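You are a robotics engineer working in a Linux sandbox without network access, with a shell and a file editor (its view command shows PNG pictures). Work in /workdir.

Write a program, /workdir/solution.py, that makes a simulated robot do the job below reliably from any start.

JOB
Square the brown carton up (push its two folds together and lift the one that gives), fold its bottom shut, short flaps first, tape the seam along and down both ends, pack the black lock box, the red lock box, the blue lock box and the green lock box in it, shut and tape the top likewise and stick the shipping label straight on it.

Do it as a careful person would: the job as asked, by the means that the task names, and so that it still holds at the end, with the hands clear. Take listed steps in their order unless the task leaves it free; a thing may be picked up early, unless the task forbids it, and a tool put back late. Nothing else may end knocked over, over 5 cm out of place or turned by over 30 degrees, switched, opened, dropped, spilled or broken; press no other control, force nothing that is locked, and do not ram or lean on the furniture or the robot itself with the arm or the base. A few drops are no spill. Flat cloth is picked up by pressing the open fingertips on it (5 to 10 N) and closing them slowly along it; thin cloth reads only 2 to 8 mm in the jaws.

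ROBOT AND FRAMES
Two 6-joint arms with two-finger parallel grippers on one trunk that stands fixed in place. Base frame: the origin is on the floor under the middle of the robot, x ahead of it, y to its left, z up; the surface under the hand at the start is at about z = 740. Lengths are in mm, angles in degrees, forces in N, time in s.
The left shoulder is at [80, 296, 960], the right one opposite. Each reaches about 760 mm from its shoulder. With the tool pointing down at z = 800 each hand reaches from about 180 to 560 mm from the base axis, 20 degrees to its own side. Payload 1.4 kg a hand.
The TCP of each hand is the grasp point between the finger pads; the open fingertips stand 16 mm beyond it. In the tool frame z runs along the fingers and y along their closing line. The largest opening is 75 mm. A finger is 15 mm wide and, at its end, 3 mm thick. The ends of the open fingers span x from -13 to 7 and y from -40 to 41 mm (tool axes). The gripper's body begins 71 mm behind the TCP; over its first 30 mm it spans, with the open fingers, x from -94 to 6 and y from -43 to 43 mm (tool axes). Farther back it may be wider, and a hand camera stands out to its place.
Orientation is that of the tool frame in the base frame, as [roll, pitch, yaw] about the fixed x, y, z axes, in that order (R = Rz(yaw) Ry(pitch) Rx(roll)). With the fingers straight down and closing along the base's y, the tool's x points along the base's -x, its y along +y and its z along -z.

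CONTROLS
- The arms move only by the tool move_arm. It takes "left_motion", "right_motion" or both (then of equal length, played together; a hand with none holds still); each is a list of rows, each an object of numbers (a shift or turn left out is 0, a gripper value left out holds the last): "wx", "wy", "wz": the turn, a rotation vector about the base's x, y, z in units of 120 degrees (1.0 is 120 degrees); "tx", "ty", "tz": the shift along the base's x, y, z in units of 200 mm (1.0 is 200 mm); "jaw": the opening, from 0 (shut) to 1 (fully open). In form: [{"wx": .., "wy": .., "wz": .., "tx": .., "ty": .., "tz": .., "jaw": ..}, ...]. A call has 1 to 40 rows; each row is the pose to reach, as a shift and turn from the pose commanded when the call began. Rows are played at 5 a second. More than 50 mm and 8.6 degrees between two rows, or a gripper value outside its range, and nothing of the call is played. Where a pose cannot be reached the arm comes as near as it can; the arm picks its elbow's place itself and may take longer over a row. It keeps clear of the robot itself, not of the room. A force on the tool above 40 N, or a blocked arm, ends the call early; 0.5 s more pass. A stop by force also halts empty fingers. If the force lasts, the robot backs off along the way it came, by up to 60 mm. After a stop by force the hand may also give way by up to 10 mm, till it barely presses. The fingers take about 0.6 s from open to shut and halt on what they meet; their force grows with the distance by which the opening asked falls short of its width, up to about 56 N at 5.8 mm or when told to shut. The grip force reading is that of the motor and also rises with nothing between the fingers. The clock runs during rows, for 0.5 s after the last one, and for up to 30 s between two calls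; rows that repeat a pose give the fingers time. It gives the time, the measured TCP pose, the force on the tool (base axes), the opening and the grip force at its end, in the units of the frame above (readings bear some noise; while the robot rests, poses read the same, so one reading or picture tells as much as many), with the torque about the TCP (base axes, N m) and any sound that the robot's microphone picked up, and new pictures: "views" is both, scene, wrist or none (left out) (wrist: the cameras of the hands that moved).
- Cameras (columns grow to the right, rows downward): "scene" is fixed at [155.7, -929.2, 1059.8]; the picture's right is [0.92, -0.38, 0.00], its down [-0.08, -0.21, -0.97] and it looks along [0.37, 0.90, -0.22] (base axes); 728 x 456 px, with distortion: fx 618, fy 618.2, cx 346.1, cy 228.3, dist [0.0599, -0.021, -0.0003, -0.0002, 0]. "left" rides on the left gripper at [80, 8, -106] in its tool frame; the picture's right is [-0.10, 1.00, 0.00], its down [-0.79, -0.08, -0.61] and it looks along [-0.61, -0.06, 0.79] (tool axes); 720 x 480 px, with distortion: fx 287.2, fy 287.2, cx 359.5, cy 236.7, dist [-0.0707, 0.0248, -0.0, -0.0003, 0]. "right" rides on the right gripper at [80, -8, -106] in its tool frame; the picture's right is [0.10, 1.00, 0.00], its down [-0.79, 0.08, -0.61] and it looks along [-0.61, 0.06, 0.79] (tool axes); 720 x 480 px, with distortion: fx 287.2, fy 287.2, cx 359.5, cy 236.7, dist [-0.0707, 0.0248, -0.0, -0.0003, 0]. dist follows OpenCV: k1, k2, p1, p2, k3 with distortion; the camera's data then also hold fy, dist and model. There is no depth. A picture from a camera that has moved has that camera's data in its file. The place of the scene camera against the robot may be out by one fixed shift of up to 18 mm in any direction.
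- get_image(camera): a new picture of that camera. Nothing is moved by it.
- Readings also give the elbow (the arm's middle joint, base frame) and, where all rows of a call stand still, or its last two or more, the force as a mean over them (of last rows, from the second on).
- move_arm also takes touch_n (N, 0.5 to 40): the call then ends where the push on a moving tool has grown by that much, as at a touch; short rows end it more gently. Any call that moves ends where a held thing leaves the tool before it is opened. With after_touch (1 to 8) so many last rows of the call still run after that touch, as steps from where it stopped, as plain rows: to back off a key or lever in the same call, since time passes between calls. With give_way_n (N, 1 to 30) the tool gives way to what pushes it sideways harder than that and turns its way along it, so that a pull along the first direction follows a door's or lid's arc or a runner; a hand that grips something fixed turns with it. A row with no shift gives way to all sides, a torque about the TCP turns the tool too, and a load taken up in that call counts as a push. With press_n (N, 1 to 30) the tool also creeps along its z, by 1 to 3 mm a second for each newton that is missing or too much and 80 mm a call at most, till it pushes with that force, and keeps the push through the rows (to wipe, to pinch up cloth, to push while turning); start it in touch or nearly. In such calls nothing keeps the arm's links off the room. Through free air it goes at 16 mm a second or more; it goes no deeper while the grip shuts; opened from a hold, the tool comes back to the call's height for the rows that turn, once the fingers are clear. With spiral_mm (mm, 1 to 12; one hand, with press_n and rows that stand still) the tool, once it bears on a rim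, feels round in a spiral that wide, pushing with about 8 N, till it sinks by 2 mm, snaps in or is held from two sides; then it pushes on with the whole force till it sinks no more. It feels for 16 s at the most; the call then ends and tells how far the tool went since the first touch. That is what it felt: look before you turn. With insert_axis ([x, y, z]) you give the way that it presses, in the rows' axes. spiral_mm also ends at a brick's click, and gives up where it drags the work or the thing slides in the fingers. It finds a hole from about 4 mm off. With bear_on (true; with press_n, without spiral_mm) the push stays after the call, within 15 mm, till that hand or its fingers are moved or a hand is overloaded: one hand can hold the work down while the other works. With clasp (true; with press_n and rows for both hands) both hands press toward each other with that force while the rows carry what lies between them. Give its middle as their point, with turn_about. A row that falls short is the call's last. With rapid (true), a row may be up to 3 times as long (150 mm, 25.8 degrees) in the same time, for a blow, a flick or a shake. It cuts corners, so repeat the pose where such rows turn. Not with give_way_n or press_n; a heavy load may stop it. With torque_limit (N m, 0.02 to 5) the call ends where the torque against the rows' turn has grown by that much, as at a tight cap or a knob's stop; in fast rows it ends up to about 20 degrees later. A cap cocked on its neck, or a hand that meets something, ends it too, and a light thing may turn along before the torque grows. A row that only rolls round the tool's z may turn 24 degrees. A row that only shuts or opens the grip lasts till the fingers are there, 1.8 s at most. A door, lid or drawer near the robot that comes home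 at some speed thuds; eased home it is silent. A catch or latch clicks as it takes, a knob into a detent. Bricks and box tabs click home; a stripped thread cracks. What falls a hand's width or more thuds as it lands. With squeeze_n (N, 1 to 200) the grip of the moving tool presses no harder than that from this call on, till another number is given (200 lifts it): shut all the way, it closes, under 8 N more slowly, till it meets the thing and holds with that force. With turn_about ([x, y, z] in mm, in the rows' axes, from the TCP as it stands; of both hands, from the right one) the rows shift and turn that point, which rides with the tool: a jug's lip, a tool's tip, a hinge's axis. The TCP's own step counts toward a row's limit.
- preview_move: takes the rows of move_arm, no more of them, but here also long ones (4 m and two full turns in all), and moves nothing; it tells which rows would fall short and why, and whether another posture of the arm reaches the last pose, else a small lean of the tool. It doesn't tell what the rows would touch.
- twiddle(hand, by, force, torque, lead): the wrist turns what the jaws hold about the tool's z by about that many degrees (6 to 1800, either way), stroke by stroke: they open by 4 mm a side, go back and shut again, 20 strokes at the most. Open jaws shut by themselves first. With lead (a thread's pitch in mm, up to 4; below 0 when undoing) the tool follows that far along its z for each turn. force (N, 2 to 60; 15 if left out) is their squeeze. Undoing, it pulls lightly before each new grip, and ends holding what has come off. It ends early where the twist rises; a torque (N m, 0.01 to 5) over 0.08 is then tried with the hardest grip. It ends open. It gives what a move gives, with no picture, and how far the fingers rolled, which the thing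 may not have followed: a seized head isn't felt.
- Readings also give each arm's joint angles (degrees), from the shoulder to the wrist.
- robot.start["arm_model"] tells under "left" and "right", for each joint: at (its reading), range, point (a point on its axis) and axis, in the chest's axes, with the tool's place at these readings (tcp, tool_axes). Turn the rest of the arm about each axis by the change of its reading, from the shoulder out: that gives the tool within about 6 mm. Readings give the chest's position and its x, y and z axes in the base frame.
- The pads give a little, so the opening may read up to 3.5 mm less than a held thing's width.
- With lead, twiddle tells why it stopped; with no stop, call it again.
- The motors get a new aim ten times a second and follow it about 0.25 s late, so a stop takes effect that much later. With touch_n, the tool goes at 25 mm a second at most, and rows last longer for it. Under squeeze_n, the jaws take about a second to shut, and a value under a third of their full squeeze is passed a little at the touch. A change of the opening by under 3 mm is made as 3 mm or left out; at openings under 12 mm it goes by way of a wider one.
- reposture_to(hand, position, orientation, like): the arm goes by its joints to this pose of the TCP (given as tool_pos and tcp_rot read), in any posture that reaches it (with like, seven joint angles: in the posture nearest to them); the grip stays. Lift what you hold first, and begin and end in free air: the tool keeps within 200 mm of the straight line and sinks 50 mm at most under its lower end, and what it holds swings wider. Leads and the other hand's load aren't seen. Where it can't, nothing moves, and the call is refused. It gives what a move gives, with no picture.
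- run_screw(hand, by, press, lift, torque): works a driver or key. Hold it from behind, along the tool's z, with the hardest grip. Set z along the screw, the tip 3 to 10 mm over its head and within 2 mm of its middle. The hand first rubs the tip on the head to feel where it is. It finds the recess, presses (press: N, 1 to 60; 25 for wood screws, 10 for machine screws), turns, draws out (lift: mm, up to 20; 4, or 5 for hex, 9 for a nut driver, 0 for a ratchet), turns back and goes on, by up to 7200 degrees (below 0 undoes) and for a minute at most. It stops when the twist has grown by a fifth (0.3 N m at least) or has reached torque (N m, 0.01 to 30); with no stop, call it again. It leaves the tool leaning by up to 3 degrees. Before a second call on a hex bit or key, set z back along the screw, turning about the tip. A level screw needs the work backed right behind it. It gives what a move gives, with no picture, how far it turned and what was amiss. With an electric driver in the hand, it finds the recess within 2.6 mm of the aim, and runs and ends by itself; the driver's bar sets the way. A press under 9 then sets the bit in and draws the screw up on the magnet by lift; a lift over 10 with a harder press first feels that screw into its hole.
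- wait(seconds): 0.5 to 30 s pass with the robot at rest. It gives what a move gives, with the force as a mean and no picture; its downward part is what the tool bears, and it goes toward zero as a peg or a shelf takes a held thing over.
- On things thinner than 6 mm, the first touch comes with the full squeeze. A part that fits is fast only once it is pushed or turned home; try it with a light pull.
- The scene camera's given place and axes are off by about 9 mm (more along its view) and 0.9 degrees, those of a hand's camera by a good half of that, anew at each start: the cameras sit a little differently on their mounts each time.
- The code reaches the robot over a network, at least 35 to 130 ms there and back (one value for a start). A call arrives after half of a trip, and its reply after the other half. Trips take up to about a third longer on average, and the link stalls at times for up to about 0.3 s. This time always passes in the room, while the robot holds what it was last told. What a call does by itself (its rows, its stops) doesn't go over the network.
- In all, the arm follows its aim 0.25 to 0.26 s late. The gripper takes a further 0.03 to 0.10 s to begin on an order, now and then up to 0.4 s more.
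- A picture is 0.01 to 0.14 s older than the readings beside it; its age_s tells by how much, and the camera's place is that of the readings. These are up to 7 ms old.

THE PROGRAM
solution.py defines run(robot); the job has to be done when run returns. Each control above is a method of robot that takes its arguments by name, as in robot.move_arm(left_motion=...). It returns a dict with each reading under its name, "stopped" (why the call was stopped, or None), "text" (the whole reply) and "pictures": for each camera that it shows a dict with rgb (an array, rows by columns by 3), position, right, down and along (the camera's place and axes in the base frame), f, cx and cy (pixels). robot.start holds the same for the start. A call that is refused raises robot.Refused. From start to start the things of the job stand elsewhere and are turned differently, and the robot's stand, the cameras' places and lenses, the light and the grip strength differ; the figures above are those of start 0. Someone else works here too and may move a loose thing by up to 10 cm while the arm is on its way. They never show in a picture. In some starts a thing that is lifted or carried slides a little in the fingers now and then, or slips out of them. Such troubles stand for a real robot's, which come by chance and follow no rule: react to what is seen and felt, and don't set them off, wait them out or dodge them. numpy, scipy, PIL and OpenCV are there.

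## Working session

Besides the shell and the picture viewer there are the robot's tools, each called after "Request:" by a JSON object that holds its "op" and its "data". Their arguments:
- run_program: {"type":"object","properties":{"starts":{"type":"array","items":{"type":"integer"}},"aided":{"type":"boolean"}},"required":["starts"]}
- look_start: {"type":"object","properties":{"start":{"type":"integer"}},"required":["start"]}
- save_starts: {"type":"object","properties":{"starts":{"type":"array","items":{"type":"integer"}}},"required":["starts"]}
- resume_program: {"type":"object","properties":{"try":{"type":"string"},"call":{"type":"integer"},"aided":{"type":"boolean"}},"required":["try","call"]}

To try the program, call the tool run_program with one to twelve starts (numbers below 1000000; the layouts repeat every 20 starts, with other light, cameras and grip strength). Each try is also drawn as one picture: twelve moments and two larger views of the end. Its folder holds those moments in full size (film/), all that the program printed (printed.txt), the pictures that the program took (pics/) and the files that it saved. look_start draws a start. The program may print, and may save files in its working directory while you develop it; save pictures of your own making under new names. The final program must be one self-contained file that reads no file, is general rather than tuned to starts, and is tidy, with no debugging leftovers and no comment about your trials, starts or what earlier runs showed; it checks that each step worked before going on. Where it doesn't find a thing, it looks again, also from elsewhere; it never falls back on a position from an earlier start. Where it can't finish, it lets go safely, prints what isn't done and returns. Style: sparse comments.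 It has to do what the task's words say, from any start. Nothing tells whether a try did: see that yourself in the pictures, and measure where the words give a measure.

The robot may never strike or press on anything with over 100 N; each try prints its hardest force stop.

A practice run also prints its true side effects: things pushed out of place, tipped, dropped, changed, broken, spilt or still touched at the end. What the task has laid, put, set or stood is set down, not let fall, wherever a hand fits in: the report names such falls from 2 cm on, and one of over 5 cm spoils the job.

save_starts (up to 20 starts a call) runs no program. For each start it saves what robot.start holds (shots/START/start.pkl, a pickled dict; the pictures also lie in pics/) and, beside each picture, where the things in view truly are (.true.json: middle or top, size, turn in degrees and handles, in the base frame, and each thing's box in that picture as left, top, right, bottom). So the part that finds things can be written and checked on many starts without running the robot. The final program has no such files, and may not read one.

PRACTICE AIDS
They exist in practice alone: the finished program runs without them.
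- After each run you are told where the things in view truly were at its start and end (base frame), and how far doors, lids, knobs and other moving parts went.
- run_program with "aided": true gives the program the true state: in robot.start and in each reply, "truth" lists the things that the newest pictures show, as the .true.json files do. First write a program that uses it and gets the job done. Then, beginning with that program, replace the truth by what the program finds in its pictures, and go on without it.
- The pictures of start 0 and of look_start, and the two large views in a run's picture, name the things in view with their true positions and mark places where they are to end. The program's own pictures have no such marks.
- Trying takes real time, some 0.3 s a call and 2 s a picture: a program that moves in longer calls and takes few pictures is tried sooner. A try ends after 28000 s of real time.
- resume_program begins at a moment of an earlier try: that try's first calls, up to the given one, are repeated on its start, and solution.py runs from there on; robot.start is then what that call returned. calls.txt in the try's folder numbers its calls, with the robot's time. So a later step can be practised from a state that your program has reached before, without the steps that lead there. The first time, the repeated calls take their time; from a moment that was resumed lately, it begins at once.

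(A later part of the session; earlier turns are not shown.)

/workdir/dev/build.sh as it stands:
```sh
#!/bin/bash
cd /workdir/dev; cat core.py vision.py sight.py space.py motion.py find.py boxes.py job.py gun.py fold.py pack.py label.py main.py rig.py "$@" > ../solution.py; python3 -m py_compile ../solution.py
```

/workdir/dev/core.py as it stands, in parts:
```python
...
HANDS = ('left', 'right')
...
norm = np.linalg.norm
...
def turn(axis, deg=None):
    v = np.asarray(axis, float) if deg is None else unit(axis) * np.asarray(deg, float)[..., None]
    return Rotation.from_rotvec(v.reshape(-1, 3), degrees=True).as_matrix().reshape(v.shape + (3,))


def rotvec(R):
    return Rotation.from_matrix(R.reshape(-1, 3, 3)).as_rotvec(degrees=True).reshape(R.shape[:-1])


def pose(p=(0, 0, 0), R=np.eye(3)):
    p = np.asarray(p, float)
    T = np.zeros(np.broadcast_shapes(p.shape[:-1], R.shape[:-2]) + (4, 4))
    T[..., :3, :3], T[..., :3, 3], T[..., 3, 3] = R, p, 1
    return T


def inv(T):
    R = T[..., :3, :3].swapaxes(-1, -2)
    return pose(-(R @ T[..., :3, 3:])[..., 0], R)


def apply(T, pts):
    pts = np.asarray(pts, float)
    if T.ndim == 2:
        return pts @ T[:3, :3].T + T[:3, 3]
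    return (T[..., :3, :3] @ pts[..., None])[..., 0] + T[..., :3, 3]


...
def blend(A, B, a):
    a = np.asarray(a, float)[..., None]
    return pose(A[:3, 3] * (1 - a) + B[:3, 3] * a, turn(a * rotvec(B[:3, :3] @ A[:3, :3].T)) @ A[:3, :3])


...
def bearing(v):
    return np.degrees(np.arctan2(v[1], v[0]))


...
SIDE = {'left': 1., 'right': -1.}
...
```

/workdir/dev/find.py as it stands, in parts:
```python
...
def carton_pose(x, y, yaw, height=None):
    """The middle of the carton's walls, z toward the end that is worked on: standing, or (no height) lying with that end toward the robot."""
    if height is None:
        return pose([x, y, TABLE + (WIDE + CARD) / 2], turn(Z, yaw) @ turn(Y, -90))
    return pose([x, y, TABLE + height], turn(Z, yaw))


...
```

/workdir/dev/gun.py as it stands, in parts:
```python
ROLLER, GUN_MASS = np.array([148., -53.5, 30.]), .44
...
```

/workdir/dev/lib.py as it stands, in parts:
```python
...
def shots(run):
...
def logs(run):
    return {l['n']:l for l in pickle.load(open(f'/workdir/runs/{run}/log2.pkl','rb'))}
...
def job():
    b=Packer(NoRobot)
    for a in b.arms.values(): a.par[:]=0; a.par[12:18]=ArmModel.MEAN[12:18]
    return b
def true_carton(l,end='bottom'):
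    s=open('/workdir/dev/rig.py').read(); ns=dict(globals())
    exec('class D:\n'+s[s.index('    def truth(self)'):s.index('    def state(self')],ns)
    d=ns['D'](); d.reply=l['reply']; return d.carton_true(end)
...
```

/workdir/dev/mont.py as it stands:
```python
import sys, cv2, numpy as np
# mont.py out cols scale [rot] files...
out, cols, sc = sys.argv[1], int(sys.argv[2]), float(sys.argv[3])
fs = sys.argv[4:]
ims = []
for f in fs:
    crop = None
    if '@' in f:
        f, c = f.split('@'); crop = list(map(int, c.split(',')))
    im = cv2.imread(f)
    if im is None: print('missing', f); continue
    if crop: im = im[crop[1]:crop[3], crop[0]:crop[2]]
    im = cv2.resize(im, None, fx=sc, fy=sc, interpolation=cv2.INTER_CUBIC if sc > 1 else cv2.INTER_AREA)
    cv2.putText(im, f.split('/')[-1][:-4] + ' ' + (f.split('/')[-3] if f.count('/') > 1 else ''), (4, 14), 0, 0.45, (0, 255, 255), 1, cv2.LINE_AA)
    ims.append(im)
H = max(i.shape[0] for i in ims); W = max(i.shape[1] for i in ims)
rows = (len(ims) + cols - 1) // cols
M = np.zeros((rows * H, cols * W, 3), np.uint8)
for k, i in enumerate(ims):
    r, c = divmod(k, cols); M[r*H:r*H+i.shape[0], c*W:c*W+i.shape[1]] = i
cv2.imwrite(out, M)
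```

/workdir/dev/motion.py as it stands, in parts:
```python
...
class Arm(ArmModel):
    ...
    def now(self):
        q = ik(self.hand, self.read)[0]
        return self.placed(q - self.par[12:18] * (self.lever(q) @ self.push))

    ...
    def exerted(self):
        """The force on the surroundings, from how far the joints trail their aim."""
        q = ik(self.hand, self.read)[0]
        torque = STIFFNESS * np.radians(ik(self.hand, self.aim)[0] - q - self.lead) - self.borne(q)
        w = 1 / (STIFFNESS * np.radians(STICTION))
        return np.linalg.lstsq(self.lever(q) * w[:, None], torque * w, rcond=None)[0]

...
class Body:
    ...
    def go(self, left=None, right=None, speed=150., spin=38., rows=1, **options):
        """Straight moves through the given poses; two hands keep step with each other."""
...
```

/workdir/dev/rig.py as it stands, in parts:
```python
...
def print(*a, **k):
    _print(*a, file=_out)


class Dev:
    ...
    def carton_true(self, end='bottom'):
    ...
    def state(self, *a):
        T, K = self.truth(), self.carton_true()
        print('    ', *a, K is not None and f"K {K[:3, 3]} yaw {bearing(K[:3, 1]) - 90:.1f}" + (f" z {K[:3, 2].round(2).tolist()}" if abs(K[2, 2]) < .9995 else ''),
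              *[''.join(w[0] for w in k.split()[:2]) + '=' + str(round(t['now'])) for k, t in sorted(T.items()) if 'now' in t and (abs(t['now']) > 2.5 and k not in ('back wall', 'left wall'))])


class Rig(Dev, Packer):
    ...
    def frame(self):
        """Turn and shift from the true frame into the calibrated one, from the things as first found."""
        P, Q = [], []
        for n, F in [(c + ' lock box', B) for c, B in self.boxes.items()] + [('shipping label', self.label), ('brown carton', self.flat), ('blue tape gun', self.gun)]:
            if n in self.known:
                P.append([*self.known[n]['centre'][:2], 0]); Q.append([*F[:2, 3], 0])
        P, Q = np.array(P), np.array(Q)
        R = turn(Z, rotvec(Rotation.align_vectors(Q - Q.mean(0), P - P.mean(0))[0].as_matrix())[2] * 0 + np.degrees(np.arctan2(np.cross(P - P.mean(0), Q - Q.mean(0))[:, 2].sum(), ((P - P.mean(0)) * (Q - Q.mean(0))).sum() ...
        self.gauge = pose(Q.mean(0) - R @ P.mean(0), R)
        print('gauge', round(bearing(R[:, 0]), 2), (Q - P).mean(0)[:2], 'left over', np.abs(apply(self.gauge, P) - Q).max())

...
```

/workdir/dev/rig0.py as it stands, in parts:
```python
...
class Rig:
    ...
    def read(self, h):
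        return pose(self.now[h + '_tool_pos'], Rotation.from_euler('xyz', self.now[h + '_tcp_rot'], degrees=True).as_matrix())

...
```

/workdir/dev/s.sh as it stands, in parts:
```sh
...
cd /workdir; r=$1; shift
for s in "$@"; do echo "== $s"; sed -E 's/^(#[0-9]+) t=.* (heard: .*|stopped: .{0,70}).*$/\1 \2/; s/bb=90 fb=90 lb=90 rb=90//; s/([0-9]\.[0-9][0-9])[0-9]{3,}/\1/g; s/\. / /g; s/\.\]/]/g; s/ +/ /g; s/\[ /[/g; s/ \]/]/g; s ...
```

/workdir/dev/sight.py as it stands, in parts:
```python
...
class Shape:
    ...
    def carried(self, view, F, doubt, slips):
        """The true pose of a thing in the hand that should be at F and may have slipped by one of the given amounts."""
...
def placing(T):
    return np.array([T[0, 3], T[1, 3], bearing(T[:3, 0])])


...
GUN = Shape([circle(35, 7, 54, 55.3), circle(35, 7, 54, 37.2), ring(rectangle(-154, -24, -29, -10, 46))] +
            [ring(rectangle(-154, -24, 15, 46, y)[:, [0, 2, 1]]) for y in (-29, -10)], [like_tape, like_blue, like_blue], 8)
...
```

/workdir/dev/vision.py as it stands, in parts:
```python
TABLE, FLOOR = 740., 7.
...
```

```bash
cd /workdir; head -c 600 runs/074_start206/calls.txt; echo; sed -n '312,318p' runs/074_start206/calls.txt | cut -c1-250; ls runs/074_start206/film runs/074_start206/*.png | grep -v "/c[0-9]"; cat > /tmp/a.py <<'E'
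exec(open('/workdir/dev/lib.py').read())
def show(s,ns,end):
    L=logs(f'074_start{s}'); print(s,placing(L[ns[0]]['memo']['work']))
    for n in ns:
        l=L[n]; g=job()
        for h in HANDS: g.arms[h].__dict__.update(l['arms'][h])
        K=true_carton(l,end); a=g.right
        print(n,l['reply']['time'],K is not None and (K[:3,3],round(bearing(K[:3,1])-90,1)),a.tip,a.tip-apply(a.goal,a.point),a.exerted(),l['reply'].get('heard') or '', [(t['name'][13:18],t['now']) for t in l['reply']['truth'] if 'now' in t and 'top' in t['name']])
show(206,range(310,318),'top')
E
python3 /tmp/a.py | sed 's/array//g; s/  */ /g'; grep -h MOVED runs/0[67]*/out.txt | grep -v "label" | awk '{$1="";print}' | sed -E 's/ +/ /g; s/\. / /g; s/ lock box//; s/brown //' | awk -F'[][]' '{split($2,a," "); if (a[3]+0==0 && a[1]*a[1]+a[2]*a[2]>900) print}' | tr '\n' ';' | cut -c1-3000
```

```text
1 2.4 s move_arm
2 5.0 s move_arm
3 8.7 s move_arm
4 10.9 s move_arm
5 13.7 s move_arm
6 18.1 s move_arm
7 22.5 s move_arm
8 26.4 s move_arm
9 28.2 s move_arm
10 30.5 s move_arm
11 34.1 s move_arm
12 37.1 s move_arm
13 39.8 s move_arm
14 44.2 s move_arm
15 48.5 s move_arm
16 80.8 s move_arm
17 82.4 s move_arm
18 86.6 s move_arm
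19 90.3 s move_arm
20 92.2 s move_arm
21 95.2 s move_arm
22 97.1 s move_arm
23 101.7 s move_arm
24 104.1 s move_arm
25 105.1 s move_arm
26 106.6 s move_arm
27 108.2 s move_arm
28 113.4 s move_arm
29 118.2 s move_arm
30 119.6 s move_arm
31 121.1 s move_arm
32 122.0 s mov
312 788.0 s move_arm
313 794.3 s move_arm
314 797.1 s move_arm
315 799.2 s move_arm
316 800.3 s move_arm
317 801.7 s move_arm
318 804.2 s move_arm
runs/074_start206/film.png

runs/074_start206/film:
00_0s.png
01_34s.png
02_102s.png
03_132s.png
04_186s.png
05_231s.png
06_326s.png
07_402s.png
08_565s.png
09_699s.png
10_919s.png
11_988s.png
206 [ 410. -135. 39.]
310 773.6 (([ 386.2, -152.7, 787.3]), np.float64(41.9)) [374.4 137.1 813.2] [-0.9 -0.2 -4.7] [ 0.1 -0.3 0.7] [('left ', 0.0), ('front', -3.7), ('back ', 1.2)]
311 781.3 (([ 386.5, -152.3, 787.3]), np.float64(42.2)) [ 357.4 -114.1 941.8] [ 1.8 -0.5 1.6] [-0.4 0.3 0.1] [('left ', 0.0), ('back ', 1.2), ('front', -3.7), ('right', -0.0)]
312 788.0 (([ 386.5, -152.3, 787.3]), np.float64(42.2)) [ 293.9 -187.8 1007.4] [-0.1 0. -0.1] [ 0. 0. -0.] [('back ', 1.2), ('front', -3.7), ('left ', 0.0), ('right', -0.0)]
313 794.3 (([ 386.5, -152.3, 787.3]), np.float64(42.2)) [ 355.7 -114.6 942.8] [ 2.3 -1.1 2.6] [-0.5 0.5 0.1] [('left ', 0.0), ('back ', 1.2), ('front', -3.7), ('right', -0.0)]
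314 797.1 (([348.4, -75. , 787.3]), np.float64(42.5)) [372.8 -85.3 822.5] [ 10.1 -10.2 15.4] [-0.2 2.1 -4.7] [('front', -3.7), ('left ', 86.1), ('back ', 0.3), ('right', -0.1)]
315 799.2 (([347.6, -72.3, 787.3]), np.float64(42.2)) [369.6 -77.7 801.4] [ 6.9 -2.6 35.4] [ 4.1 1.3 -8.3] [('front', -3.7), ('left ', 126.2), ('back ', 0.3), ('right', -0.1)]
316 800.3 (([347.4, -72.3, 787.4]), np.float64(42.3)) [369.9 -77.1 800.7] [ 6.6 -1.7 34. ] [ 3.7 1.4 -7. ] [('front', -3.7), ('left ', 126.2), ('back ', 0.3), ('right', -0.1)]
317 801.7 (([347.4, -72. , 787.3]), np.float64(42.5)) [373. -74.9 801.8] [ 9.7 0.4 35.1] [ 3. 1.3 -6.5] [('front', -3.7), ('left ', 126.3), ('back ', 0.3), ('right', -0.1)]
 185 black [-39 -27 0.] 0 0; 213 red [-31 -29 0.] 1 0; 27 carton [47 -7 0.] -3 0; 32 carton [ 11 -39 0.] 20 0; 204 black [-34 -29 0.] 1 0; 231 red [-31 -30 0.] 1 0; 23 carton [131 19 0.] 3 0; 174 black [-40 -44 0.] 0 0; 203 black [-35 -28 0.] -1 0; 230 red [-32 -31 0.] 2 0; 100 carton [69 4 0.] -10 0; 261 black [-36 -29 0.] 7 0; 289 red [-30 -32 0.] 0 0; 314 carton [-39 77 0.] 0 90; 314 black [-49 83 0.] 8 0; 314 red [-39 81 0.] -3 0;
```

```bash
cd /workdir; cat > dev/e51.py <<'E'


SRC = ('074_start163', None)


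def main(g):
    g.quiet = True
    force, pivot = 11., np.array([-48., 0, 0])
    goal = carton_pose(*placing(g.work @ pose(36 * X)))
    K = g.carton
    first, last = K @ pose(pivot), goal @ pose([-pivot[0], 0, -pivot[2]], turn(Y, 90))
    path = blend(first, last, [0, .3, .4, 1, 1])
    path[1:-1, 2, 3] = TABLE + np.array([160, 182, 140])
    holds = {h: inv(first) @ a.goal for h, a in g.arms.items()}
    inward = lambda F, n: {h: -n * s * F[:3, 1] for h, s in SIDE.items()}
    steps = list(blend(path[0], path[1], np.linspace(0, 1, 5)[1:])) + list(blend(path[1], path[2], [.5, 1]))
    for k, F in enumerate([path[0]] + steps):
        g.go(**{h: F @ holds[h] for h in HANDS}, speed=25, push=inward(F, force), views='wrist' if k in (0, 2, 4) else None)
        T = g.gauge @ g.carton_true()
        print(k, *[(apply(inv(T), a.tip), a.exerted() @ F[:3, :3], (a.tip - apply(a.goal, a.point)) @ F[:3, :3]) for a in g.arms.values()])
        g.state()
E
dev/build.sh e51.py
```

```text
(no output)
```

Request:
{"op": "resume_program", "data": {"try": "074_start163", "call": 143, "aided": true}}

```text
start 163: the program ran to its end; ended at 367 s after 7 calls; force stops 0; side effects: ct carton right is still touched; ct carton left is still touched; picture: runs/075_start163/film.png
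truly, at the start (base frame, mm): brown carton middle [449.0, -12.0, 742.0], turned -90.0 degrees; black lock box middle [455.0, 172.0, 758.0], turned 76.0 degrees; brown carton inside top [410.0, -12.0, 818.0], turned -90.0 degrees; red lock box middle [367.0, 295.0, 758.0], turned 22.0 degrees; blue lock box middle [587.0, 175.0, 758.0], turned -74.0 degrees; green lock box middle [517.0, 300.0, 758.0], turned -6.0 degrees; shipping label middle [691.0, 159.0, 815.0], turned -93.0 degrees; brown carton front bottom flap middle [366.0, -11.0, 742.0], turned to 0.0 degrees (shut 90.0, open 0.0); brown carton left bottom flap middle [370.0, 24.0, 748.0], turned to 0.0 degrees (shut 90.0, open 0.0); brown carton back bottom flap middle [365.0, -161.0, 751.0], turned to 0.0 degrees (shut 90.0, open 0.0); brown carton right bottom flap middle [368.0, -196.0, 744.0], turned to -0.0 degrees (shut 90.0, open 0.0); brown carton left wall middle [450.0, 23.0, 748.0], turned to 2.0 degrees (shut 90.0, open 0.0); brown carton back wall middle [449.0, -162.0, 751.0], turned to 178.0 degrees (shut 90.0, open 0.0); brown carton right wall middle [448.0, -197.0, 744.0], turned to 2.0 degrees (shut 90.0, open 0.0); brown carton left top flap middle [530.0, 23.0, 748.0], turned to 0.0 degrees (shut 90.0, open 0.0); brown carton front top flap middle [533.0, -12.0, 742.0], turned to 0.0 degrees (shut 90.0, open 0.0)
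truly, at the end (base frame, mm): brown carton middle [424.0, -132.0, 939.0], turned -49.0 degrees; black lock box middle [453.0, 187.0, 758.0], turned 81.0 degrees; red lock box middle [367.0, 295.0, 758.0], turned 22.0 degrees; blue lock box middle [590.0, 176.0, 758.0], turned -72.0 degrees; shipping label middle [691.0, 159.0, 815.0], turned -93.0 degrees; brown carton right wall middle [489.0, -224.0, 867.0], turned to 92.4 degrees (shut 90.0, open 0.0); brown carton left wall middle [342.0, -56.0, 858.0], turned to 92.4 degrees (shut 90.0, open 0.0); brown carton right top flap middle [429.0, -276.0, 880.0], turned to -0.0 degrees (shut 90.0, open 0.0); brown carton right bottom flap middle [495.0, -168.0, 861.0], turned to 90.0 degrees (shut 90.0, open 0.0); brown carton left bottom flap middle [398.0, -58.0, 851.0], turned to 90.0 degrees (shut 90.0, open 0.0); brown carton left top flap middle [282.0, -108.0, 870.0], turned to 0.4 degrees (shut 90.0, open 0.0); brown carton front bottom flap middle [455.0, -108.0, 894.0], turned to 90.2 degrees (shut 90.0, open 0.0); brown carton front top flap middle [362.0, -186.0, 951.0], turned to 1.2 degrees (shut 90.0, open 0.0); brown carton back bottom flap middle [444.0, -114.0, 817.0], turned to 90.3 degrees (shut 90.0, open 0.0); brown carton back wall middle [406.0, -148.0, 787.0], turned to 87.6 degrees (shut 90.0, open 0.0); brown carton back top flap middle [344.0, -202.0, 800.0], turned to 0.6 degrees (shut 90.0, open 0.0)
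truly, parts that move: brown carton front bottom flap turns from 90 (shut) to 0 (open) degrees: 0 at the start, -3.3 to 90.3 on the way, 90.2 at the end; brown carton left bottom flap turns from 90 (shut) to 0 (open) degrees: 0 at the start, 0 to 120.2 on the way, 90 at the end; brown carton back bottom flap turns from 90 (shut) to 0 (open) degrees: 0 at the start, -14 to 90.3 on the way, 90.3 at the end; brown carton right bottom flap turns from 90 (shut) to 0 (open) degrees: -0 at the start, -0 to 120.9 on the way, 90 at the end; brown carton left wall turns from 90 (shut) to 0 (open) degrees: 2 at the start, 2 to 135 on the way, 92.4 at the end; brown carton back wall turns from 90 (shut) to 0 (open) degrees: 178 at the start, 45 to 178 on the way, 87.6 at the end; brown carton right wall turns from 90 (shut) to 0 (open) degrees: 2 at the start, 2 to 135 on the way, 92.4 at the end; brown carton left top flap turns from 90 (shut) to 0 (open) degrees: 0 at the start, 0 to 0.4 on the way, 0.4 at the end
```

```bash
cd /workdir; cat runs/075_start163/out.txt | sed 's/array//g; s/  */ /g; s/bb=90 fb=90 lb=90 rb=90//' | cut -c1-260; python3 dev/mont.py v/m.png 2 .8 runs/075_start163/c144_left.png runs/075_start163/c144_right.png runs/075_start163/c148_left.png runs/075_start163/c148_right.png
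```

```text
resumed 143 358.8
0 (([-51.5, 112.4, -3.1]), ([ 0.2, -10.6, 0.7]), ([-1.4, 1.2, -2. ])) (([ -48.8, -111.3, -3.6]), ([-1.6, 11.5, 0.9]), ([ 0.4, 0.5, -2.2]))
 K [ 426.2 -117.6 861.6] yaw 41.2  rw=92
 MOVED 145 brown carton [4. 4. 9.] -1 93
1 (([-51.7, 112.1, -3.3]), ([ 0.4, -12.4, -0.9]), ([-2.2, 2.5, -5.4])) (([ -48.4, -111.5, -4. ]), ([-0.7, 10.9, 0.7]), ([-0.5, 2. , -3.2]))
 K [ 430.5 -114.3 866.8] yaw 40.9 z [0.03, 0.05, 1.0]  rw=92
 MOVED 146 brown carton [ 7. 3. 13.] -1 98
2 (([-52.8, 112.2, -2.8]), ([ 0.1, -10.8, 0.2]), ([-0.9, 1.5, -4.5])) (([ -48.6, -111.1, -4. ]), ([ 1. , 10.5, -0. ]), ([-1.3, 1.2, -2.2]))
 K [ 438.2 -112.6 873.1] yaw 39.9 z [0.1, 0.1, 0.99]  rw=92
 MOVED 147 brown carton [ 7. 4. 11.] 0 103
3 (([-55. , 112.2, -1.6]), ([ 0.2, -11.4, -0.3]), ([-1.1, 1.5, -3. ])) (([ -48.7, -111. , -3.7]), ([ 1. , 10.6, 0.2]), ([-2.1, 1.2, -3.6]))
 K [ 444.5 -110.4 877.4] yaw 39.1 z [0.17, 0.16, 0.97]  rw=92
 MOVED 148 brown carton [ 7. 4. 11.] -1 108
4 (([-55.9, 112.3, -1.7]), ([ 0.1, -10.8, 0.2]), ([-0.6, 1.6, -4. ])) (([ -48.7, -110.9, -3.7]), ([ 0.4, 10.4, 0.6]), ([-1. , 1.3, -5.2]))
 K [ 450.5 -107.6 881.3] yaw 39.0 z [0.24, 0.21, 0.95]  rw=92
 MOVED 149 brown carton [ 6. 3. 17.] 1 120
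5 (([-55.3, 112.1, -4.7]), ([ 0.5, -12.6, -1.2]), ([-2.7, 0.9, -3.2])) (([ -48.5, -111.1, -3.8]), ([ 0.4, 10.6, 0.6]), ([-1.1, 0.6, -4.7]))
 K [ 451.2 -108.6 885. ] yaw 39.3 z [0.38, 0.32, 0.87]  rw=92
 MOVED 150 brown carton [22. 19. 16.] 2 174
6 (([-62.4, 112. , -0.5]), ([ 0. , -11.3, -0.3]), ([ 0. , 1.7, -1.9])) (([ -49.2, -111.1, -4.7]), ([ 0.4, 10.8, 0.8]), ([-2.1, 1.2, -6. ]))
 K [ 418.4 -138.4 862.3] yaw 41.2 z [0.75, 0.65, -0.09]  rw=92
```

View /workdir/v/m.png

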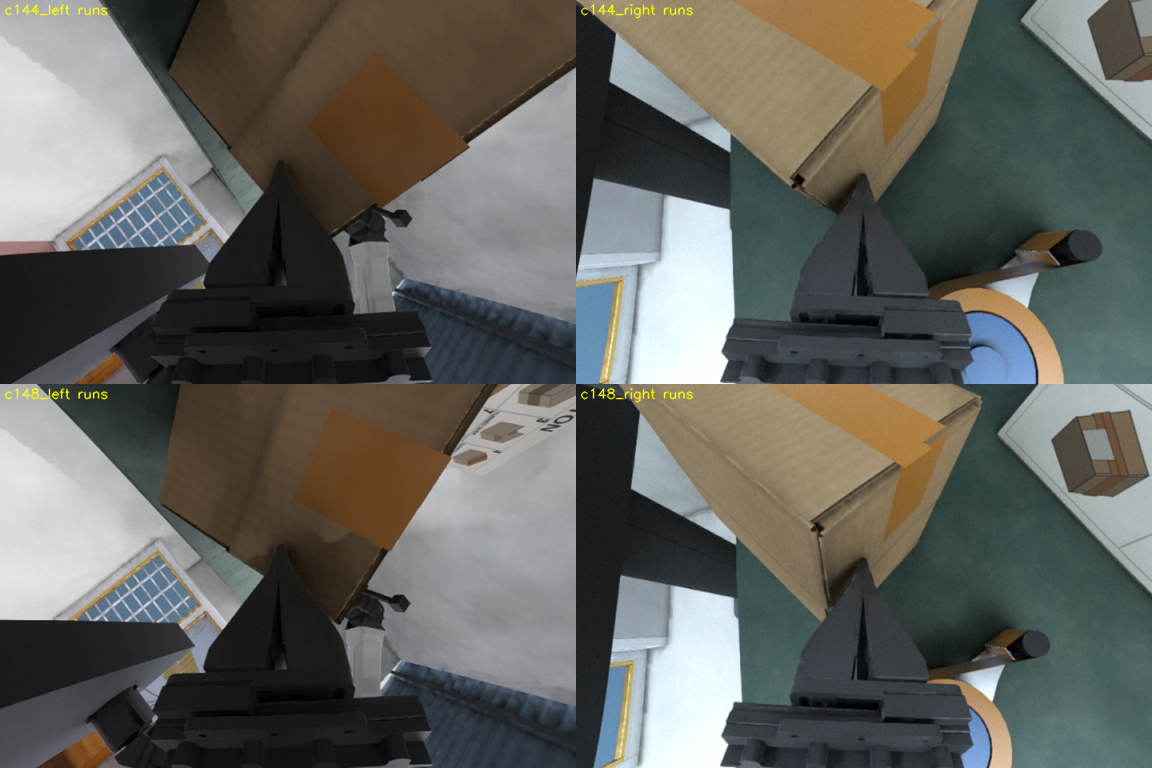

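```bash
cd /workdir; python3 - <<'E'
s=open('dev/e51.py').read()
a=s.index('    steps =')
s=s[:a]+'''    for k, F in enumerate([path[[1, 2]]] + [path[2]] * 8):
        g.go(**{h: F @ holds[h] for h in HANDS}, speed=25, push=inward(path[2], force), views='wrist' if k in (0, 2) else None)
        T, F = g.gauge @ g.carton_true(), path[2]
        print(k, g.reply['time'], *[(apply(inv(T), a.tip), (a.tip - apply(a.goal, a.point)) @ F[:3, :3]) for a in g.arms.values()], T[:3, 2].round(2).tolist())
    print(g.left.point, holds['left'][:3, :3].round(2).tolist())
'''
open('dev/e51.py','w').write(s)
E
dev/build.sh e51.py
```

```text
(no output)
```

Request:
{"op": "resume_program", "data": {"try": "074_start163", "call": 143, "aided": true}}

```text
start 163: the program ran to its end; ended at 369 s after 9 calls; force stops 0; side effects: ct carton right is still touched; ct carton left is still touched; picture: runs/076_start163/film.png
truly, at the start (base frame, mm): brown carton middle [449.0, -12.0, 742.0], turned -90.0 degrees; black lock box middle [455.0, 172.0, 758.0], turned 76.0 degrees; brown carton inside top [410.0, -12.0, 818.0], turned -90.0 degrees; red lock box middle [367.0, 295.0, 758.0], turned 22.0 degrees; blue lock box middle [587.0, 175.0, 758.0], turned -74.0 degrees; green lock box middle [517.0, 300.0, 758.0], turned -6.0 degrees; shipping label middle [691.0, 159.0, 815.0], turned -93.0 degrees; brown carton front bottom flap middle [366.0, -11.0, 742.0], turned to 0.0 degrees (shut 90.0, open 0.0); brown carton left bottom flap middle [370.0, 24.0, 748.0], turned to 0.0 degrees (shut 90.0, open 0.0); brown carton back bottom flap middle [365.0, -161.0, 751.0], turned to 0.0 degrees (shut 90.0, open 0.0); brown carton right bottom flap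 middle [368.0, -196.0, 744.0], turned to -0.0 degrees (shut 90.0, open 0.0); brown carton left wall middle [450.0, 23.0, 748.0], turned to 2.0 degrees (shut 90.0, open 0.0); brown carton back wall middle [449.0, -162.0, 751.0], turned to 178.0 degrees (shut 90.0, open 0.0); brown carton right wall middle [448.0, -197.0, 744.0], turned to 2.0 degrees (shut 90.0, open 0.0); brown carton left top flap middle [530.0, 23.0, 748.0], turned to 0.0 degrees (shut 90.0, open 0.0); brown carton front top flap middle [533.0, -12.0, 742.0], turned to 0.0 degrees (shut 90.0, open 0.0)
truly, at the end (base frame, mm): brown carton middle [420.0, -134.0, 932.0], turned -49.0 degrees; black lock box middle [453.0, 187.0, 758.0], turned 81.0 degrees; red lock box middle [367.0, 295.0, 758.0], turned 22.0 degrees; blue lock box middle [590.0, 176.0, 758.0], turned -72.0 degrees; shipping label middle [691.0, 159.0, 815.0], turned -93.0 degrees; brown carton right wall middle [501.0, -217.0, 868.0], turned to 92.4 degrees (shut 90.0, open 0.0); brown carton left wall middle [355.0, -49.0, 843.0], turned to 92.4 degrees (shut 90.0, open 0.0); brown carton right top flap middle [441.0, -270.0, 861.0], turned to -0.0 degrees (shut 90.0, open 0.0); brown carton right bottom flap middle [507.0, -161.0, 869.0], turned to 90.0 degrees (shut 90.0, open 0.0); brown carton left bottom flap middle [411.0, -50.0, 849.0], turned to 90.0 degrees (shut 90.0, open 0.0); brown carton left top flap middle [296.0, -102.0, 837.0], turned to 0.4 degrees (shut 90.0, open 0.0); brown carton front bottom flap middle [459.0, -105.0, 898.0], turned to 90.2 degrees (shut 90.0, open 0.0); brown carton front top flap middle [357.0, -189.0, 924.0], turned to 1.2 degrees (shut 90.0, open 0.0); brown carton back bottom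 flap middle [465.0, -102.0, 821.0], turned to 90.3 degrees (shut 90.0, open 0.0); brown carton back wall middle [436.0, -133.0, 779.0], turned to 87.6 degrees (shut 90.0, open 0.0); brown carton back top flap middle [374.0, -188.0, 772.0], turned to 0.6 degrees (shut 90.0, open 0.0)
truly, parts that move: brown carton front bottom flap turns from 90 (shut) to 0 (open) degrees: 0 at the start, 0 to 90.2 on the way, 90.2 at the end; brown carton left bottom flap turns from 90 (shut) to 0 (open) degrees: 0 at the start, 0 to 90 on the way, 90 at the end; brown carton back bottom flap turns from 90 (shut) to 0 (open) degrees: 0 at the start, 0 to 90.3 on the way, 90.3 at the end; brown carton right bottom flap turns from 90 (shut) to 0 (open) degrees: -0 at the start, -0 to 90 on the way, 90 at the end; brown carton left wall turns from 90 (shut) to 0 (open) degrees: 2 at the start, 2 to 92.4 on the way, 92.4 at the end; brown carton back wall turns from 90 (shut) to 0 (open) degrees: 178 at the start, 87.6 to 178 on the way, 87.6 at the end; brown carton right wall turns from 90 (shut) to 0 (open) degrees: 2 at the start, 2 to 92.4 on the way, 92.4 at the end; brown carton left top flap turns from 90 (shut) to 0 (open) degrees: 0 at the start, 0 to 0.4 on the way, 0.4 at the end
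```

```bash
cd /workdir; cat runs/076_start163/out.txt | sed 's/array//g; s/  */ /g; s/bb=90 fb=90 lb=90 rb=90//' | cut -c1-260
```

```text
resumed 143 358.8
 MOVED 144 brown carton [52. 38. 69.] 1 170
0 362.4 (([-73.4, 110.3, -0.6]), ([-0.8, 1.1, -4.1])) (([ -50.1, -111.5, -4.1]), ([-0.4, 1.1, -6.9])) [0.74, 0.66, -0.15]
1 363.3 (([-73.9, 109.7, -0.3]), ([-0.8, 1. , -4.1])) (([ -49.7, -111.2, -4.4]), ([-0.5, 1.8, -6.7])) [0.74, 0.66, 0.08]
2 364.0 (([-73.7, 109.6, -0.5]), ([-0.8, 0.9, -4. ])) (([ -50.1, -111.3, -4.3]), ([-0.4, 1.7, -6.6])) [0.75, 0.66, 0.08]
3 364.9 (([-73.7, 109.6, -0.5]), ([-0.8, 0.9, -4. ])) (([ -50.1, -111.3, -4.3]), ([-0.4, 1.7, -6.6])) [0.75, 0.66, 0.08]
4 365.7 (([-73.7, 109.7, -0.5]), ([-0.8, 0.9, -3.9])) (([ -50.2, -111.3, -4.4]), ([-0.4, 1.7, -6.5])) [0.75, 0.66, 0.08]
5 366.4 (([-73.7, 109.7, -0.4]), ([-0.6, 0.9, -3.9])) (([ -50.3, -111.3, -4.4]), ([-0.4, 1.7, -6.4])) [0.75, 0.66, 0.08]
6 367.2 (([-73.8, 109.7, -0.4]), ([-0.6, 0.9, -3.8])) (([ -50.4, -111.3, -4.2]), ([-0.3, 1.7, -6.3])) [0.75, 0.66, 0.08]
7 368.0 (([-73.7, 109.7, -0.3]), ([-0.6, 0.9, -3.8])) (([ -50.2, -111.2, -4.6]), ([-0.3, 1.7, -6.3])) [0.74, 0.66, 0.08]
8 368.8 (([-73.8, 109.7, -0.3]), ([-0.6, 0.9, -3.7])) (([ -50.3, -111.2, -4.6]), ([-0.3, 1.7, -6.2])) [0.74, 0.66, 0.08]
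[-7. 3. 16.] [[0.71, 0.71, 0.0], [0.37, -0.37, -0.85], [-0.6, 0.6, -0.53]]
```

```bash
cd /workdir; cat > /tmp/a.py <<'E'
exec(open('/workdir/dev/lib.py').read())
for run in sorted(glob.glob('/workdir/runs/0[5-7]*')):
    if not os.path.exists(run+'/log2.pkl') or run[-12:-9] in ('075','076'): continue
    L=logs(os.path.basename(run))
    if 'lay ' not in open(run+'/out.txt').read(): continue
    ns=[n for n,l in L.items() if all(norm(l['arms'][h]['push'])>8 and abs(l['arms'][h]['push'][2])<.1 and abs(l['arms'][h]['point'][2]-16)<.01 for h in HANDS)]
    if len(ns)<2: continue
    out=[]
    for h in HANDS:
        P=[]
        for n in (ns[0],ns[-1]):
            l=L[n]; g=job(); a=g.arms[h]; a.__dict__.update(l['arms'][h]); K=true_carton(l)
            if K is None: P.append(np.zeros(3)); continue
            K=l['memo'].get('gauge',pose())@K
            P.append(apply(inv(K),a.tip)); 
            if n==ns[0]: nrm=SIDE[h]*np.sign(K[:3,1]@[-1,1,0])*K[:3,1]@a.now[:3,:3]
        out+=[h[0],a.point[:2],(100*nrm).round(),(P[1]-P[0])[[0,2]]]
    print(os.path.basename(run),*out)
E
python3 /tmp/a.py | sed 's/array//g; s/  */ /g; s/\. / /g'
```

```text
060_start0 l [-7 3.] [ 12 -52 -85.] [ 3.2 -3.1] r [ 6.5 -3 ] [-29 83 -48.] [ 4.9 -4.3]
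066_start16 l [-7 3.] [ 38 -40 -83.] [4.2 1.5] r [ 6.5 -3 ] [-30 82 -49.] [-0.3 -0.8]
066_start19 l [-7 3.] [ 47 -27 -84.] [-6.1 -0.8] r [ 6.5 -3 ] [-24 80 -55.] [-1.4 -0.6]
066_start5 l [-7 3.] [ 26 -47 -84.] [-3.1 -4.2] r [ 6.5 -3 ] [-30 81 -50.] [-0.4 -6.3]
066_start8 l [ 6.5 -3 ] [-13 85 -51.] [0.4 0.1] r [-7 3.] [ 18 -79 -59.] [3.2 1 ]
074_start100 l [-7 3.] [ 29 -46 -84.] [ 1.2 -0.8] r [ 6.5 -3 ] [-25 79 -56.] [-2.4 -6.5]
074_start121 l [-7 3.] [ 48 -27 -84.] [6 0.2] r [ 6.5 -3 ] [-38 70 -61.] [-1.7 -2.3]
074_start142 l [-7 3.] [ 47 -27 -84.] [-0.2 1.1] r [ 6.5 -3 ] [-24 79 -56.] [-1.8 0.7]
074_start163 l [-7 3.] [ 37 -39 -84.] [-57.2 12.2] r [ 6.5 -3 ] [-24 80 -55.] [-3.1 38.9]
074_start184 l [-7 3.] [ 32 -49 -81.] [-2.4 4.7] r [ 6.5 -3 ] [-54 59 -60.] [2.1 0.5]
074_start206 l [-7 3.] [ 39 -37 -84.] [ 1.7 -1.7] r [ 6.5 -3 ] [-18 77 -61.] [-1.8 -2.3]
```

```bash
cd /workdir; for s in 100 121 142 163 184 206; do echo "== $s"; grep -h "   gun \|in hand" runs/074_start$s/out.txt | sed -E "s/\('err', array\(//; s/ F \[.*//; s/ +/ /g; s/\. / /g; s/in hand //; s/\[ /[/g" | tr '\n' ';' | cut -c1-1300; echo; done
```

```text
== 100
 gun 48 21.8 [-1.7, 1.4, -0.1]), 0.0, 1); gun 49 21.8 [-5.2, -1.1, 1.2]), 0.3, 0); gun 99 21.8 [-1.5, -0.3, -0.2]), 0.8, 1); gun 137 21.8 [-2.2, -1.9, 0.4]), -0.1, 1); black [6.6 0.3 2.7] [-0.1 -3.9 0.1] 0.96 140; black [0.9 1.2 3 ] [0.1 -3.5 0.1] 1.0 145; black [1.2 -0.8 4.7] [0.3 2.1 -0.5] 1.0 165; black [0.4 0.2 0.4] [-0.2 0.2 -0 ] 1.0 165; red [-2.6 -0.6 1.1] [0.3 1.1 0.3] 1.0 145; red [-0.7 -0.7 1.2] [0.3 1.1 0.2] 1.0 145; red [-1.4 -0.1 2.1] [0.2 2.7 -0.5] 1.0 160; red [-1.9 -0.2 2.2] [0.2 3 -0.4] 1.0 155; blue [-9.6 -0.1 -1.9] [0 4.3 -0.2] 0.95 147; blue [0.1 -0.5 -0.2] [0.1 0.2 -0.4] 0.96 158; blue [1.2 -0.1 1 ] [0.1 3 -0.1] 1.0 180; blue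 [-2.5 -0.3 1.2] [0.2 3.2 -0 ] 1.0 180; green [-2.8 -0.4 -0.4] [0.2 1.1 -0.1] 1.0 155; green [-0.7 -0.5 -0.5] [0.2 1.2 -0.1] 1.0 150; green [2.8 -0.2 3.7] [0.2 2.5 -0.1] 1.0 170; green [-2 -0.1 3.4] [0.1 3.2 -0.1] 1.0 170; gun 310 21.8 [-1.8, 0.2, 0.7]), 0.6, 1); gun 348 21.8 [-1.8, -1.6, 1.3]), -0.2, 0); gun 358 21.8 [-3.9, 3.3, 1.9]), 0.1, 0); gun 359 21.8 [3.1, 2 , 0.9]), 0.1, 1);

== 121
 gun 48 21.8 [-2.6, 2.7, -1.2]), 0.7, 0); gun 49 21.8 [0.4, 3.9, -1.7]), 0.8, 1); gun 99 21.8 [-2.1, 5.7, -3.2]), 0.3, 1); gun 138 21.8 [-2 , 5.7, -3.1]), 0.1, 1); black [-0.3 -0.4 -0.3] [0.2 -0.7 0 ] 0.99 193; black [1 0.4 -0.5] [-0.2 -0.7 0 ] 1.0 195;

== 142
 gun 76 21.8 [1.1, 2.5, 3.5]), 0.2, 1); gun 77 21.8 [0.2, 3.6, 2.2]), -0.1, 1); gun 127 21.8 [-0.9, 1.6, 1 ]), 0.6, 1); gun 166 21.8 [-2.1, 0.1, 0.1]), 0.2, 2); black [1.6 -0.4 1.2] [0.2 2.6 -0.5] 1.0 175; black [-1.5 -0.2 1.1] [0.1 2.6 -0.4] 1.0 175; red [-4.7 0.4 2.1] [-0 1 0.3] 1.0 145; red [-1 0.5 1.9] [-0.2 1.2 0.4] 1.0 140; red [1.7 -0.2 0.6] [0.1 2.9 0 ] 1.0 165; red [-2.1 -0.2 0.4] [0.1 3 -0.1] 1.0 165; blue [7.9 -0.9 0.3] [-0.2 0 0.3] 1.0 105; blue [-11.8 0.2 -1.9] [-0.2 1 -0.1] 0.59 65; blue [5.6 0.2 -3 ] [-0.5 -4.7 -0.1] 0.81 73; blue [12.2 0.1 -1.8] [-0.4 -6.1 -0.1] 0.88 70;

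== 163
 gun 48 21.8 [0.7, 0.4, 0.9]), -0.2, 1); gun 49 21.8 [-2.1, 1.3, -0 ]), -0.3, 1); gun 99 21.8 [-1.6, 1.8, 1.7]), -0.3, 1); gun 134 21.8 [-2.2, -0.7, 1.1]), -0.6, 1);

== 184
 gun 57 21.8 [-0.7, 1.4, 1.2]), 0.1, 1); gun 58 21.8 [-0.8, -0.3, 1 ]), 1.0, 1); gun 108 21.8 [-1.2, 0.5, -1.9]), 0.5, 0); gun 147 21.8 [-2.8, -1 , -2.7]), 0.8, 1); black [-4.3 0 0.6] [-0.2 3.6 -0.4] 1.0 195; black [-0.9 0.3 -1.1] [-0.2 1.2 -0 ] 1.0 215; black [1.8 -0.6 -1.3] [0.4 2.2 0.5] 1.0 195; black [-1.8 -0.5 -1.5] [0.3 2.4 0.4] 1.0 195; red [4.1 -0.9 1 ] [0.1 -1.2 0.3] 1.0 210; red [2.6 -0.2 0.4] [-0.2 -1.7 0.2] 1.0 195; red [-0.1 -1 -0.2] [0.6 1.4 -0 ] 1.0 180; red [-0.4 -1.1 -0.6] [0.6 1.9 0 ] 1.0 185; blue [1.5 -1 0.2] [0.4 -1.1 -0.1] 1.0 205; blue [1.1 -0.7 -0.2] [0.2 -1.1 -0.1] 1.0 210; blue [2.7 -0.8 1.5] [0.5 2.1 -0.1] 1.0 195; blue [-1.7 -0.6 1.4] [0.3 2.2 -0.1] 1.0 190; green [0.5 -0.8 1.1] [0.3 -0.9 0.3] 1.0 210; green [2 -0.4 1.2] [0.1 -0.9 0.3] 1.0 200; green [2.5 -0.7 0.5] [0.4 1.7 0.2] 1.0 195; green [-1.5 -0.7 0.8] [0.5 2.3 0.2] 1.0 195;

== 206
 green [5.5 0.3 1.3] [-0 -1.4 0.2] 1.0 175; green [-5 0.2 4.3] [-0.1 -0.7 -0.5] 0.99 159; gun 130 21.8 [1.7, 0.5, 0.5]), 0.2, 1); gun 131 21.8 [-1 , 1.5, 0.6]), -0.3, 1); gun 181 21.8 [-1.2, 1.1, -1.3]), 0.4, 2); gun 220 21.8 [-2.6, -0.9, -1.6]), -0.9, 1); black [1.9 -0.4 1.1] [0.2 3 -0.7] 1.0 185; black [2.6 1.3 1.4] [-0.8 -4.5 1 ] 0.94 184; black [1.2 0.2 3.1] [-0.1 4.5 -0.3] 0.99 188; black [-1.1 -0.2 -3 ] [-0 -5 0.6] 0.97 194; black [1.1 0.2 2.5] [-0 5.2 -0.4] 0.99 193; red [-4 -0.6 0.2] [0.1 0.8 0 ] 1.0 185; red [0 -0.4 -0.2] [0.3 1.1 -0 ] 0.94 178; red [3.4 -0.2 2.1] [0.1 1.9 0.1] 1.0 170; red [-1.2 0.4 1.4] [-0.1 2 0.3] 1.0 175; blue [0 0 0.2] [-0 0.2 -0 ] 0.06 11; blue [-3.6 0.4 -2.1] [-0.3 2.3 0.2] 0.12 23; blue [0.5 -0.3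 8.1] [0.1 2.9 -0.2] 1.0 185; blue [0.2 0.4 -0.2] [-0.3 0.5 -0 ] 1.0 185; blue [-0.7 0 -0.1] [-0.1 0.5 -0 ] 1.0 185; green [3 0.1 -1 ] [-0.4 -0.7 -0.1] 0.94 178; green [1.8 0.2 -0.1] [-0.6 -2.6 -0.4] 0.95 180; green [-0.2 -0.2 7.9] [-0 2 -0.] 1.0 160; green [-0 0.3 -0.3] [-0.1 0.2 0 ] 1.0 160;
```

```bash
cd /workdir/dev; cp -r /workdir/dev /workdir/dev_bak_074; cat ed.py; cat dry.py; grep -n "park(" *.py | grep -v "^e[0-9]\|_old" | cut -c1-120
```

```text
def sub(p, a, b, new):
    p='/workdir/dev/'+p; s=open(p).read(); i=s.index(a); j=s.index(b, i) if b else len(s)
    open(p,'w').write(s[:i]+new+s[j:])
def rep(p, a, b):
    p='/workdir/dev/'+p; s=open(p).read(); assert a in s, a; open(p,'w').write(s.replace(a,b))
# dry run against a perfect robot and perfect sight: dry.py run call [experiment code]
import os, sys
os.makedirs('/tmp/dry%d' % os.getpid(), exist_ok=True); os.chdir('/tmp/dry%d' % os.getpid())
open('out.txt','w').close()
exec(open('/workdir/solution.py').read())
src, n0 = sys.argv[1], int(sys.argv[2])
class Fake:
    Refused = Exception
    def __init__(s):
        l = [l for l in pickle.load(open(f'/workdir/runs/{src}/log2.pkl','rb')) if l['n']==n0][0]; s.start = dict(l['reply']); s.r = dict(s.start)
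    def move_arm(s, **a):
        r = dict(s.r); r.pop('pictures', None); r['truth'] = []
        for h in HANDS:
            if h+'_motion' in a:
                T = fk(h, g.arms[h].q)
                r[h+'_tool_pos'] = list(T[:3,3]); r[h+'_tcp_rot'] = list(Rotation.from_matrix(T[:3,:3]).as_euler('xyz', degrees=True))
                n = len(a[h+'_motion']); j = a[h+'_motion'][-1].get('jaw')
                if j is not None: r[h+'_gripper_width'] = 75*j or {20: 55, 200: 22}.get(a.get('squeeze_n'), 3 * ('squeeze_n' in a))
        r['time'] = round(r['time']+n*.2+.6,1); r['stopped']=None; r['heard']='rip' if g.carrying=='gun' else None
        s.r = r
        return r
class V:
    T = pose(); hide = lambda *a: 0
Seeing.seen = lambda s, *a: [V()]
def _find(self, name, target, spot, views=(), hands=HANDS, far=330., **options):
    if not views: self.watch(target, hands, far, **options)
    if name == 'carton':
        K = self.carton; return np.array([*K[:2, 3], bearing(K[:3, 1]) - 90, 0, *self.flaps.values()])
    if name == 'label' and self.carrying: return pose()
    if name == 'label' and self.labelled: return placing(self.label_place())
    return placing({'flat carton': self.flat, 'tape gun': self.gun, 'label': self.label}.get(name, self.boxes.get(name.split()[0])))
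Seeing.find = _find
Shape.fit = lambda s, v, p: (np.array(p, float), 1, 1000 - abs(p[3]))
Shape.carried = lambda s, v, F, *a: (F, 1, 1000)
Shape.fits = []
Rig.wall_angle = lambda s: 0
Shape.spot = lambda s, v, p, *a: p; View.hide = Rig.show_packed = Rig.show_label = Rig.state = Rig.against = Rig.show_box = Rig.show_gun = Rig.frame = Rig.survey = lambda *a: None
Rig.find_carton = Seeing.find_carton; Shape.stays = lambda *a: True
g = Rig(Fake()).resume(src)
g.__dict__.setdefault('home', g.gun); g.__dict__.pop('seen', 0)
try: exec(sys.argv[3]) if len(sys.argv) > 3 else main(g)
except Failed as e: print('FAILED', e)
except Exception as e:
    import traceback; print(traceback.format_exc()[-900:])
_print(open('out.txt').read()[-int(os.environ.get('N', 6000)):], 'end', g.reply['time'], round(time.process_time()), flush=True)
os._exit(0)
boxes.py:126:            self.park(*HANDS)
fold.py:182:        self.park('right')
job.py:179:            self.park(self.other(h).hand)
label.py:44:        self.park('right')
label.py:120:        self.park('left')
main.py:18:        self.park(*HANDS)
main.py:44:                ('labelling', self.put_label_on), ('clearing the hands', lambda: self.park(*HANDS)))
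motion.py:278:    def park(self, *hands, **options):
pack.py:141:            self.park('left')
```

```bash
cd /workdir; cat > /tmp/a.py <<'E'
exec(open('/workdir/dev/lib.py').read())
import re
for s in (100,121,142,163,184,206):
    run=f'074_start{s}'; L=logs(run); S=shots(run); out=[]
    for (n,h),v in S.items():
        l=L[n]
        if l['memo'].get('carrying')!='gun' or h!='r': continue
        g=job(); a=g.right; a.__dict__.update(l['arms']['right'])
        F=a.now@inv(l['memo']['grip'])
        seen,share,length=GUN.carried(v,F,[8,1,4,1,5,1],[[x,0,z,0,0,0] for x,z in ((0,0),(-7,0),(7,0),(0,-6))])
        out.append(f"{n} {apply(inv(F)@seen,ROLLER)-ROLLER} {rotvec((inv(F)@seen)[:3,:3])[1]:.1f} {share:.2f} {length:.0f}")
    print(s,' | '.join(out))
    print('  descents',*[ (lambda a:round(norm(a.tip-apply(a.goal,a.point)),1))((lambda g:(g.right.__dict__.update(L[n]['arms']['right']),g.right)[1])(job())) for m in re.findall(r'box (\d+) \w+ .*\n(?:.*MOVED.*\n)* +K ',open(f'/workdir/runs/{run}/out.txt').read()) for n in (int(m)-1,int(m))])
E
python3 /tmp/a.py | sed 's/  */ /g; s/\. / /g; s/\[ /[/g'
```

```text
100 48 [1.7 -0.8 -2 ] 1.3 0.79 321 | 49 [0.8 0.1 -1.4] 1.6 0.77 320 | 99 [2.1 -1.4 -0.9] -0.6 0.99 436 | 100 [2.4 -0.6 -1 ] 0.1 1.00 368 | 137 [2.2 -1.1 -0.2] -0.6 0.99 436 | 310 [1.8 -1.2 -1 ] -0.8 0.96 431 | 311 [1.2 -0.7 -4.5] 1.5 0.99 365 | 348 [1.7 -1.2 -0.9] -0.8 0.97 432 | 358 [-4.3 -0.2 -10.5] 3.4 0.81 317 | 359 [-3.3 -1.2 -2.8] 1.7 0.86 358
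 descents 3.6 6.2 2.3 2.2 3.3 4.7 5.1 5.0
121 48 [3.7 -0.6 -1.3] 1.1 0.83 211 | 49 [3 -0.4 -4.1] 2.1 0.81 207 | 99 [6.1 1 -3 ] 2.2 0.92 391 | 100 [6.7 0.3 -1.1] 1.7 0.91 386 | 138 [5.9 1 -3.4] 2.4 0.91 387
 descents
142 76 [3.9 0.2 -5 ] 2.1 0.85 176 | 77 [4 0.4 -5.6] 2.4 0.83 160 | 127 [1.5 0 -3.3] 1.6 0.95 363 | 128 [2.3 0.4 -3.9] 1.9 0.90 346 | 166 [2.2 0.8 -1.6] 0.9 0.95 367
 descents 3.8 1.4 6.5 4.9
163 48 [-1.2 -0.4 -13.2] 3.4 0.96 254 | 49 [-1.4 -0.1 -12 ] 3.1 0.96 254 | 99 [-0.5 1 -11.2] 4.4 1.00 447 | 100 [0.9 0.9 -6.9] 2.5 0.99 449 | 134 [0.3 1.7 -10.3] 4.0 0.98 439
 descents
184 57 [-2.5 0.1 -16.2] 4.3 0.95 160 | 58 [6.5 -0.3 -3.9] 1.7 1.00 144 | 108 [2.8 -1.5 -2.1] 0.6 0.91 334 | 109 [3.2 -1.1 -3.2] 1.1 0.90 353 | 147 [2.7 -0.8 -3.6] 1.1 0.90 332
 descents 4.8 4.7 3.9 4.1 4.5 5.4 5.5 5.7
206 130 [-0.9 -0.4 -7 ] 2.7 0.77 252 | 131 [-1.4 0.4 -14.5] 4.4 0.75 239 | 181 [2.2 0.2 -0.9] 0.2 0.96 455 | 182 [3.7 1.3 2.6] -0.8 1.00 360 | 220 [1.3 1.2 -5.8] 2.6 0.95 427
 descents 4.4 14.8 3.5 3.8 21.1 36.2 4.2 30.7
```

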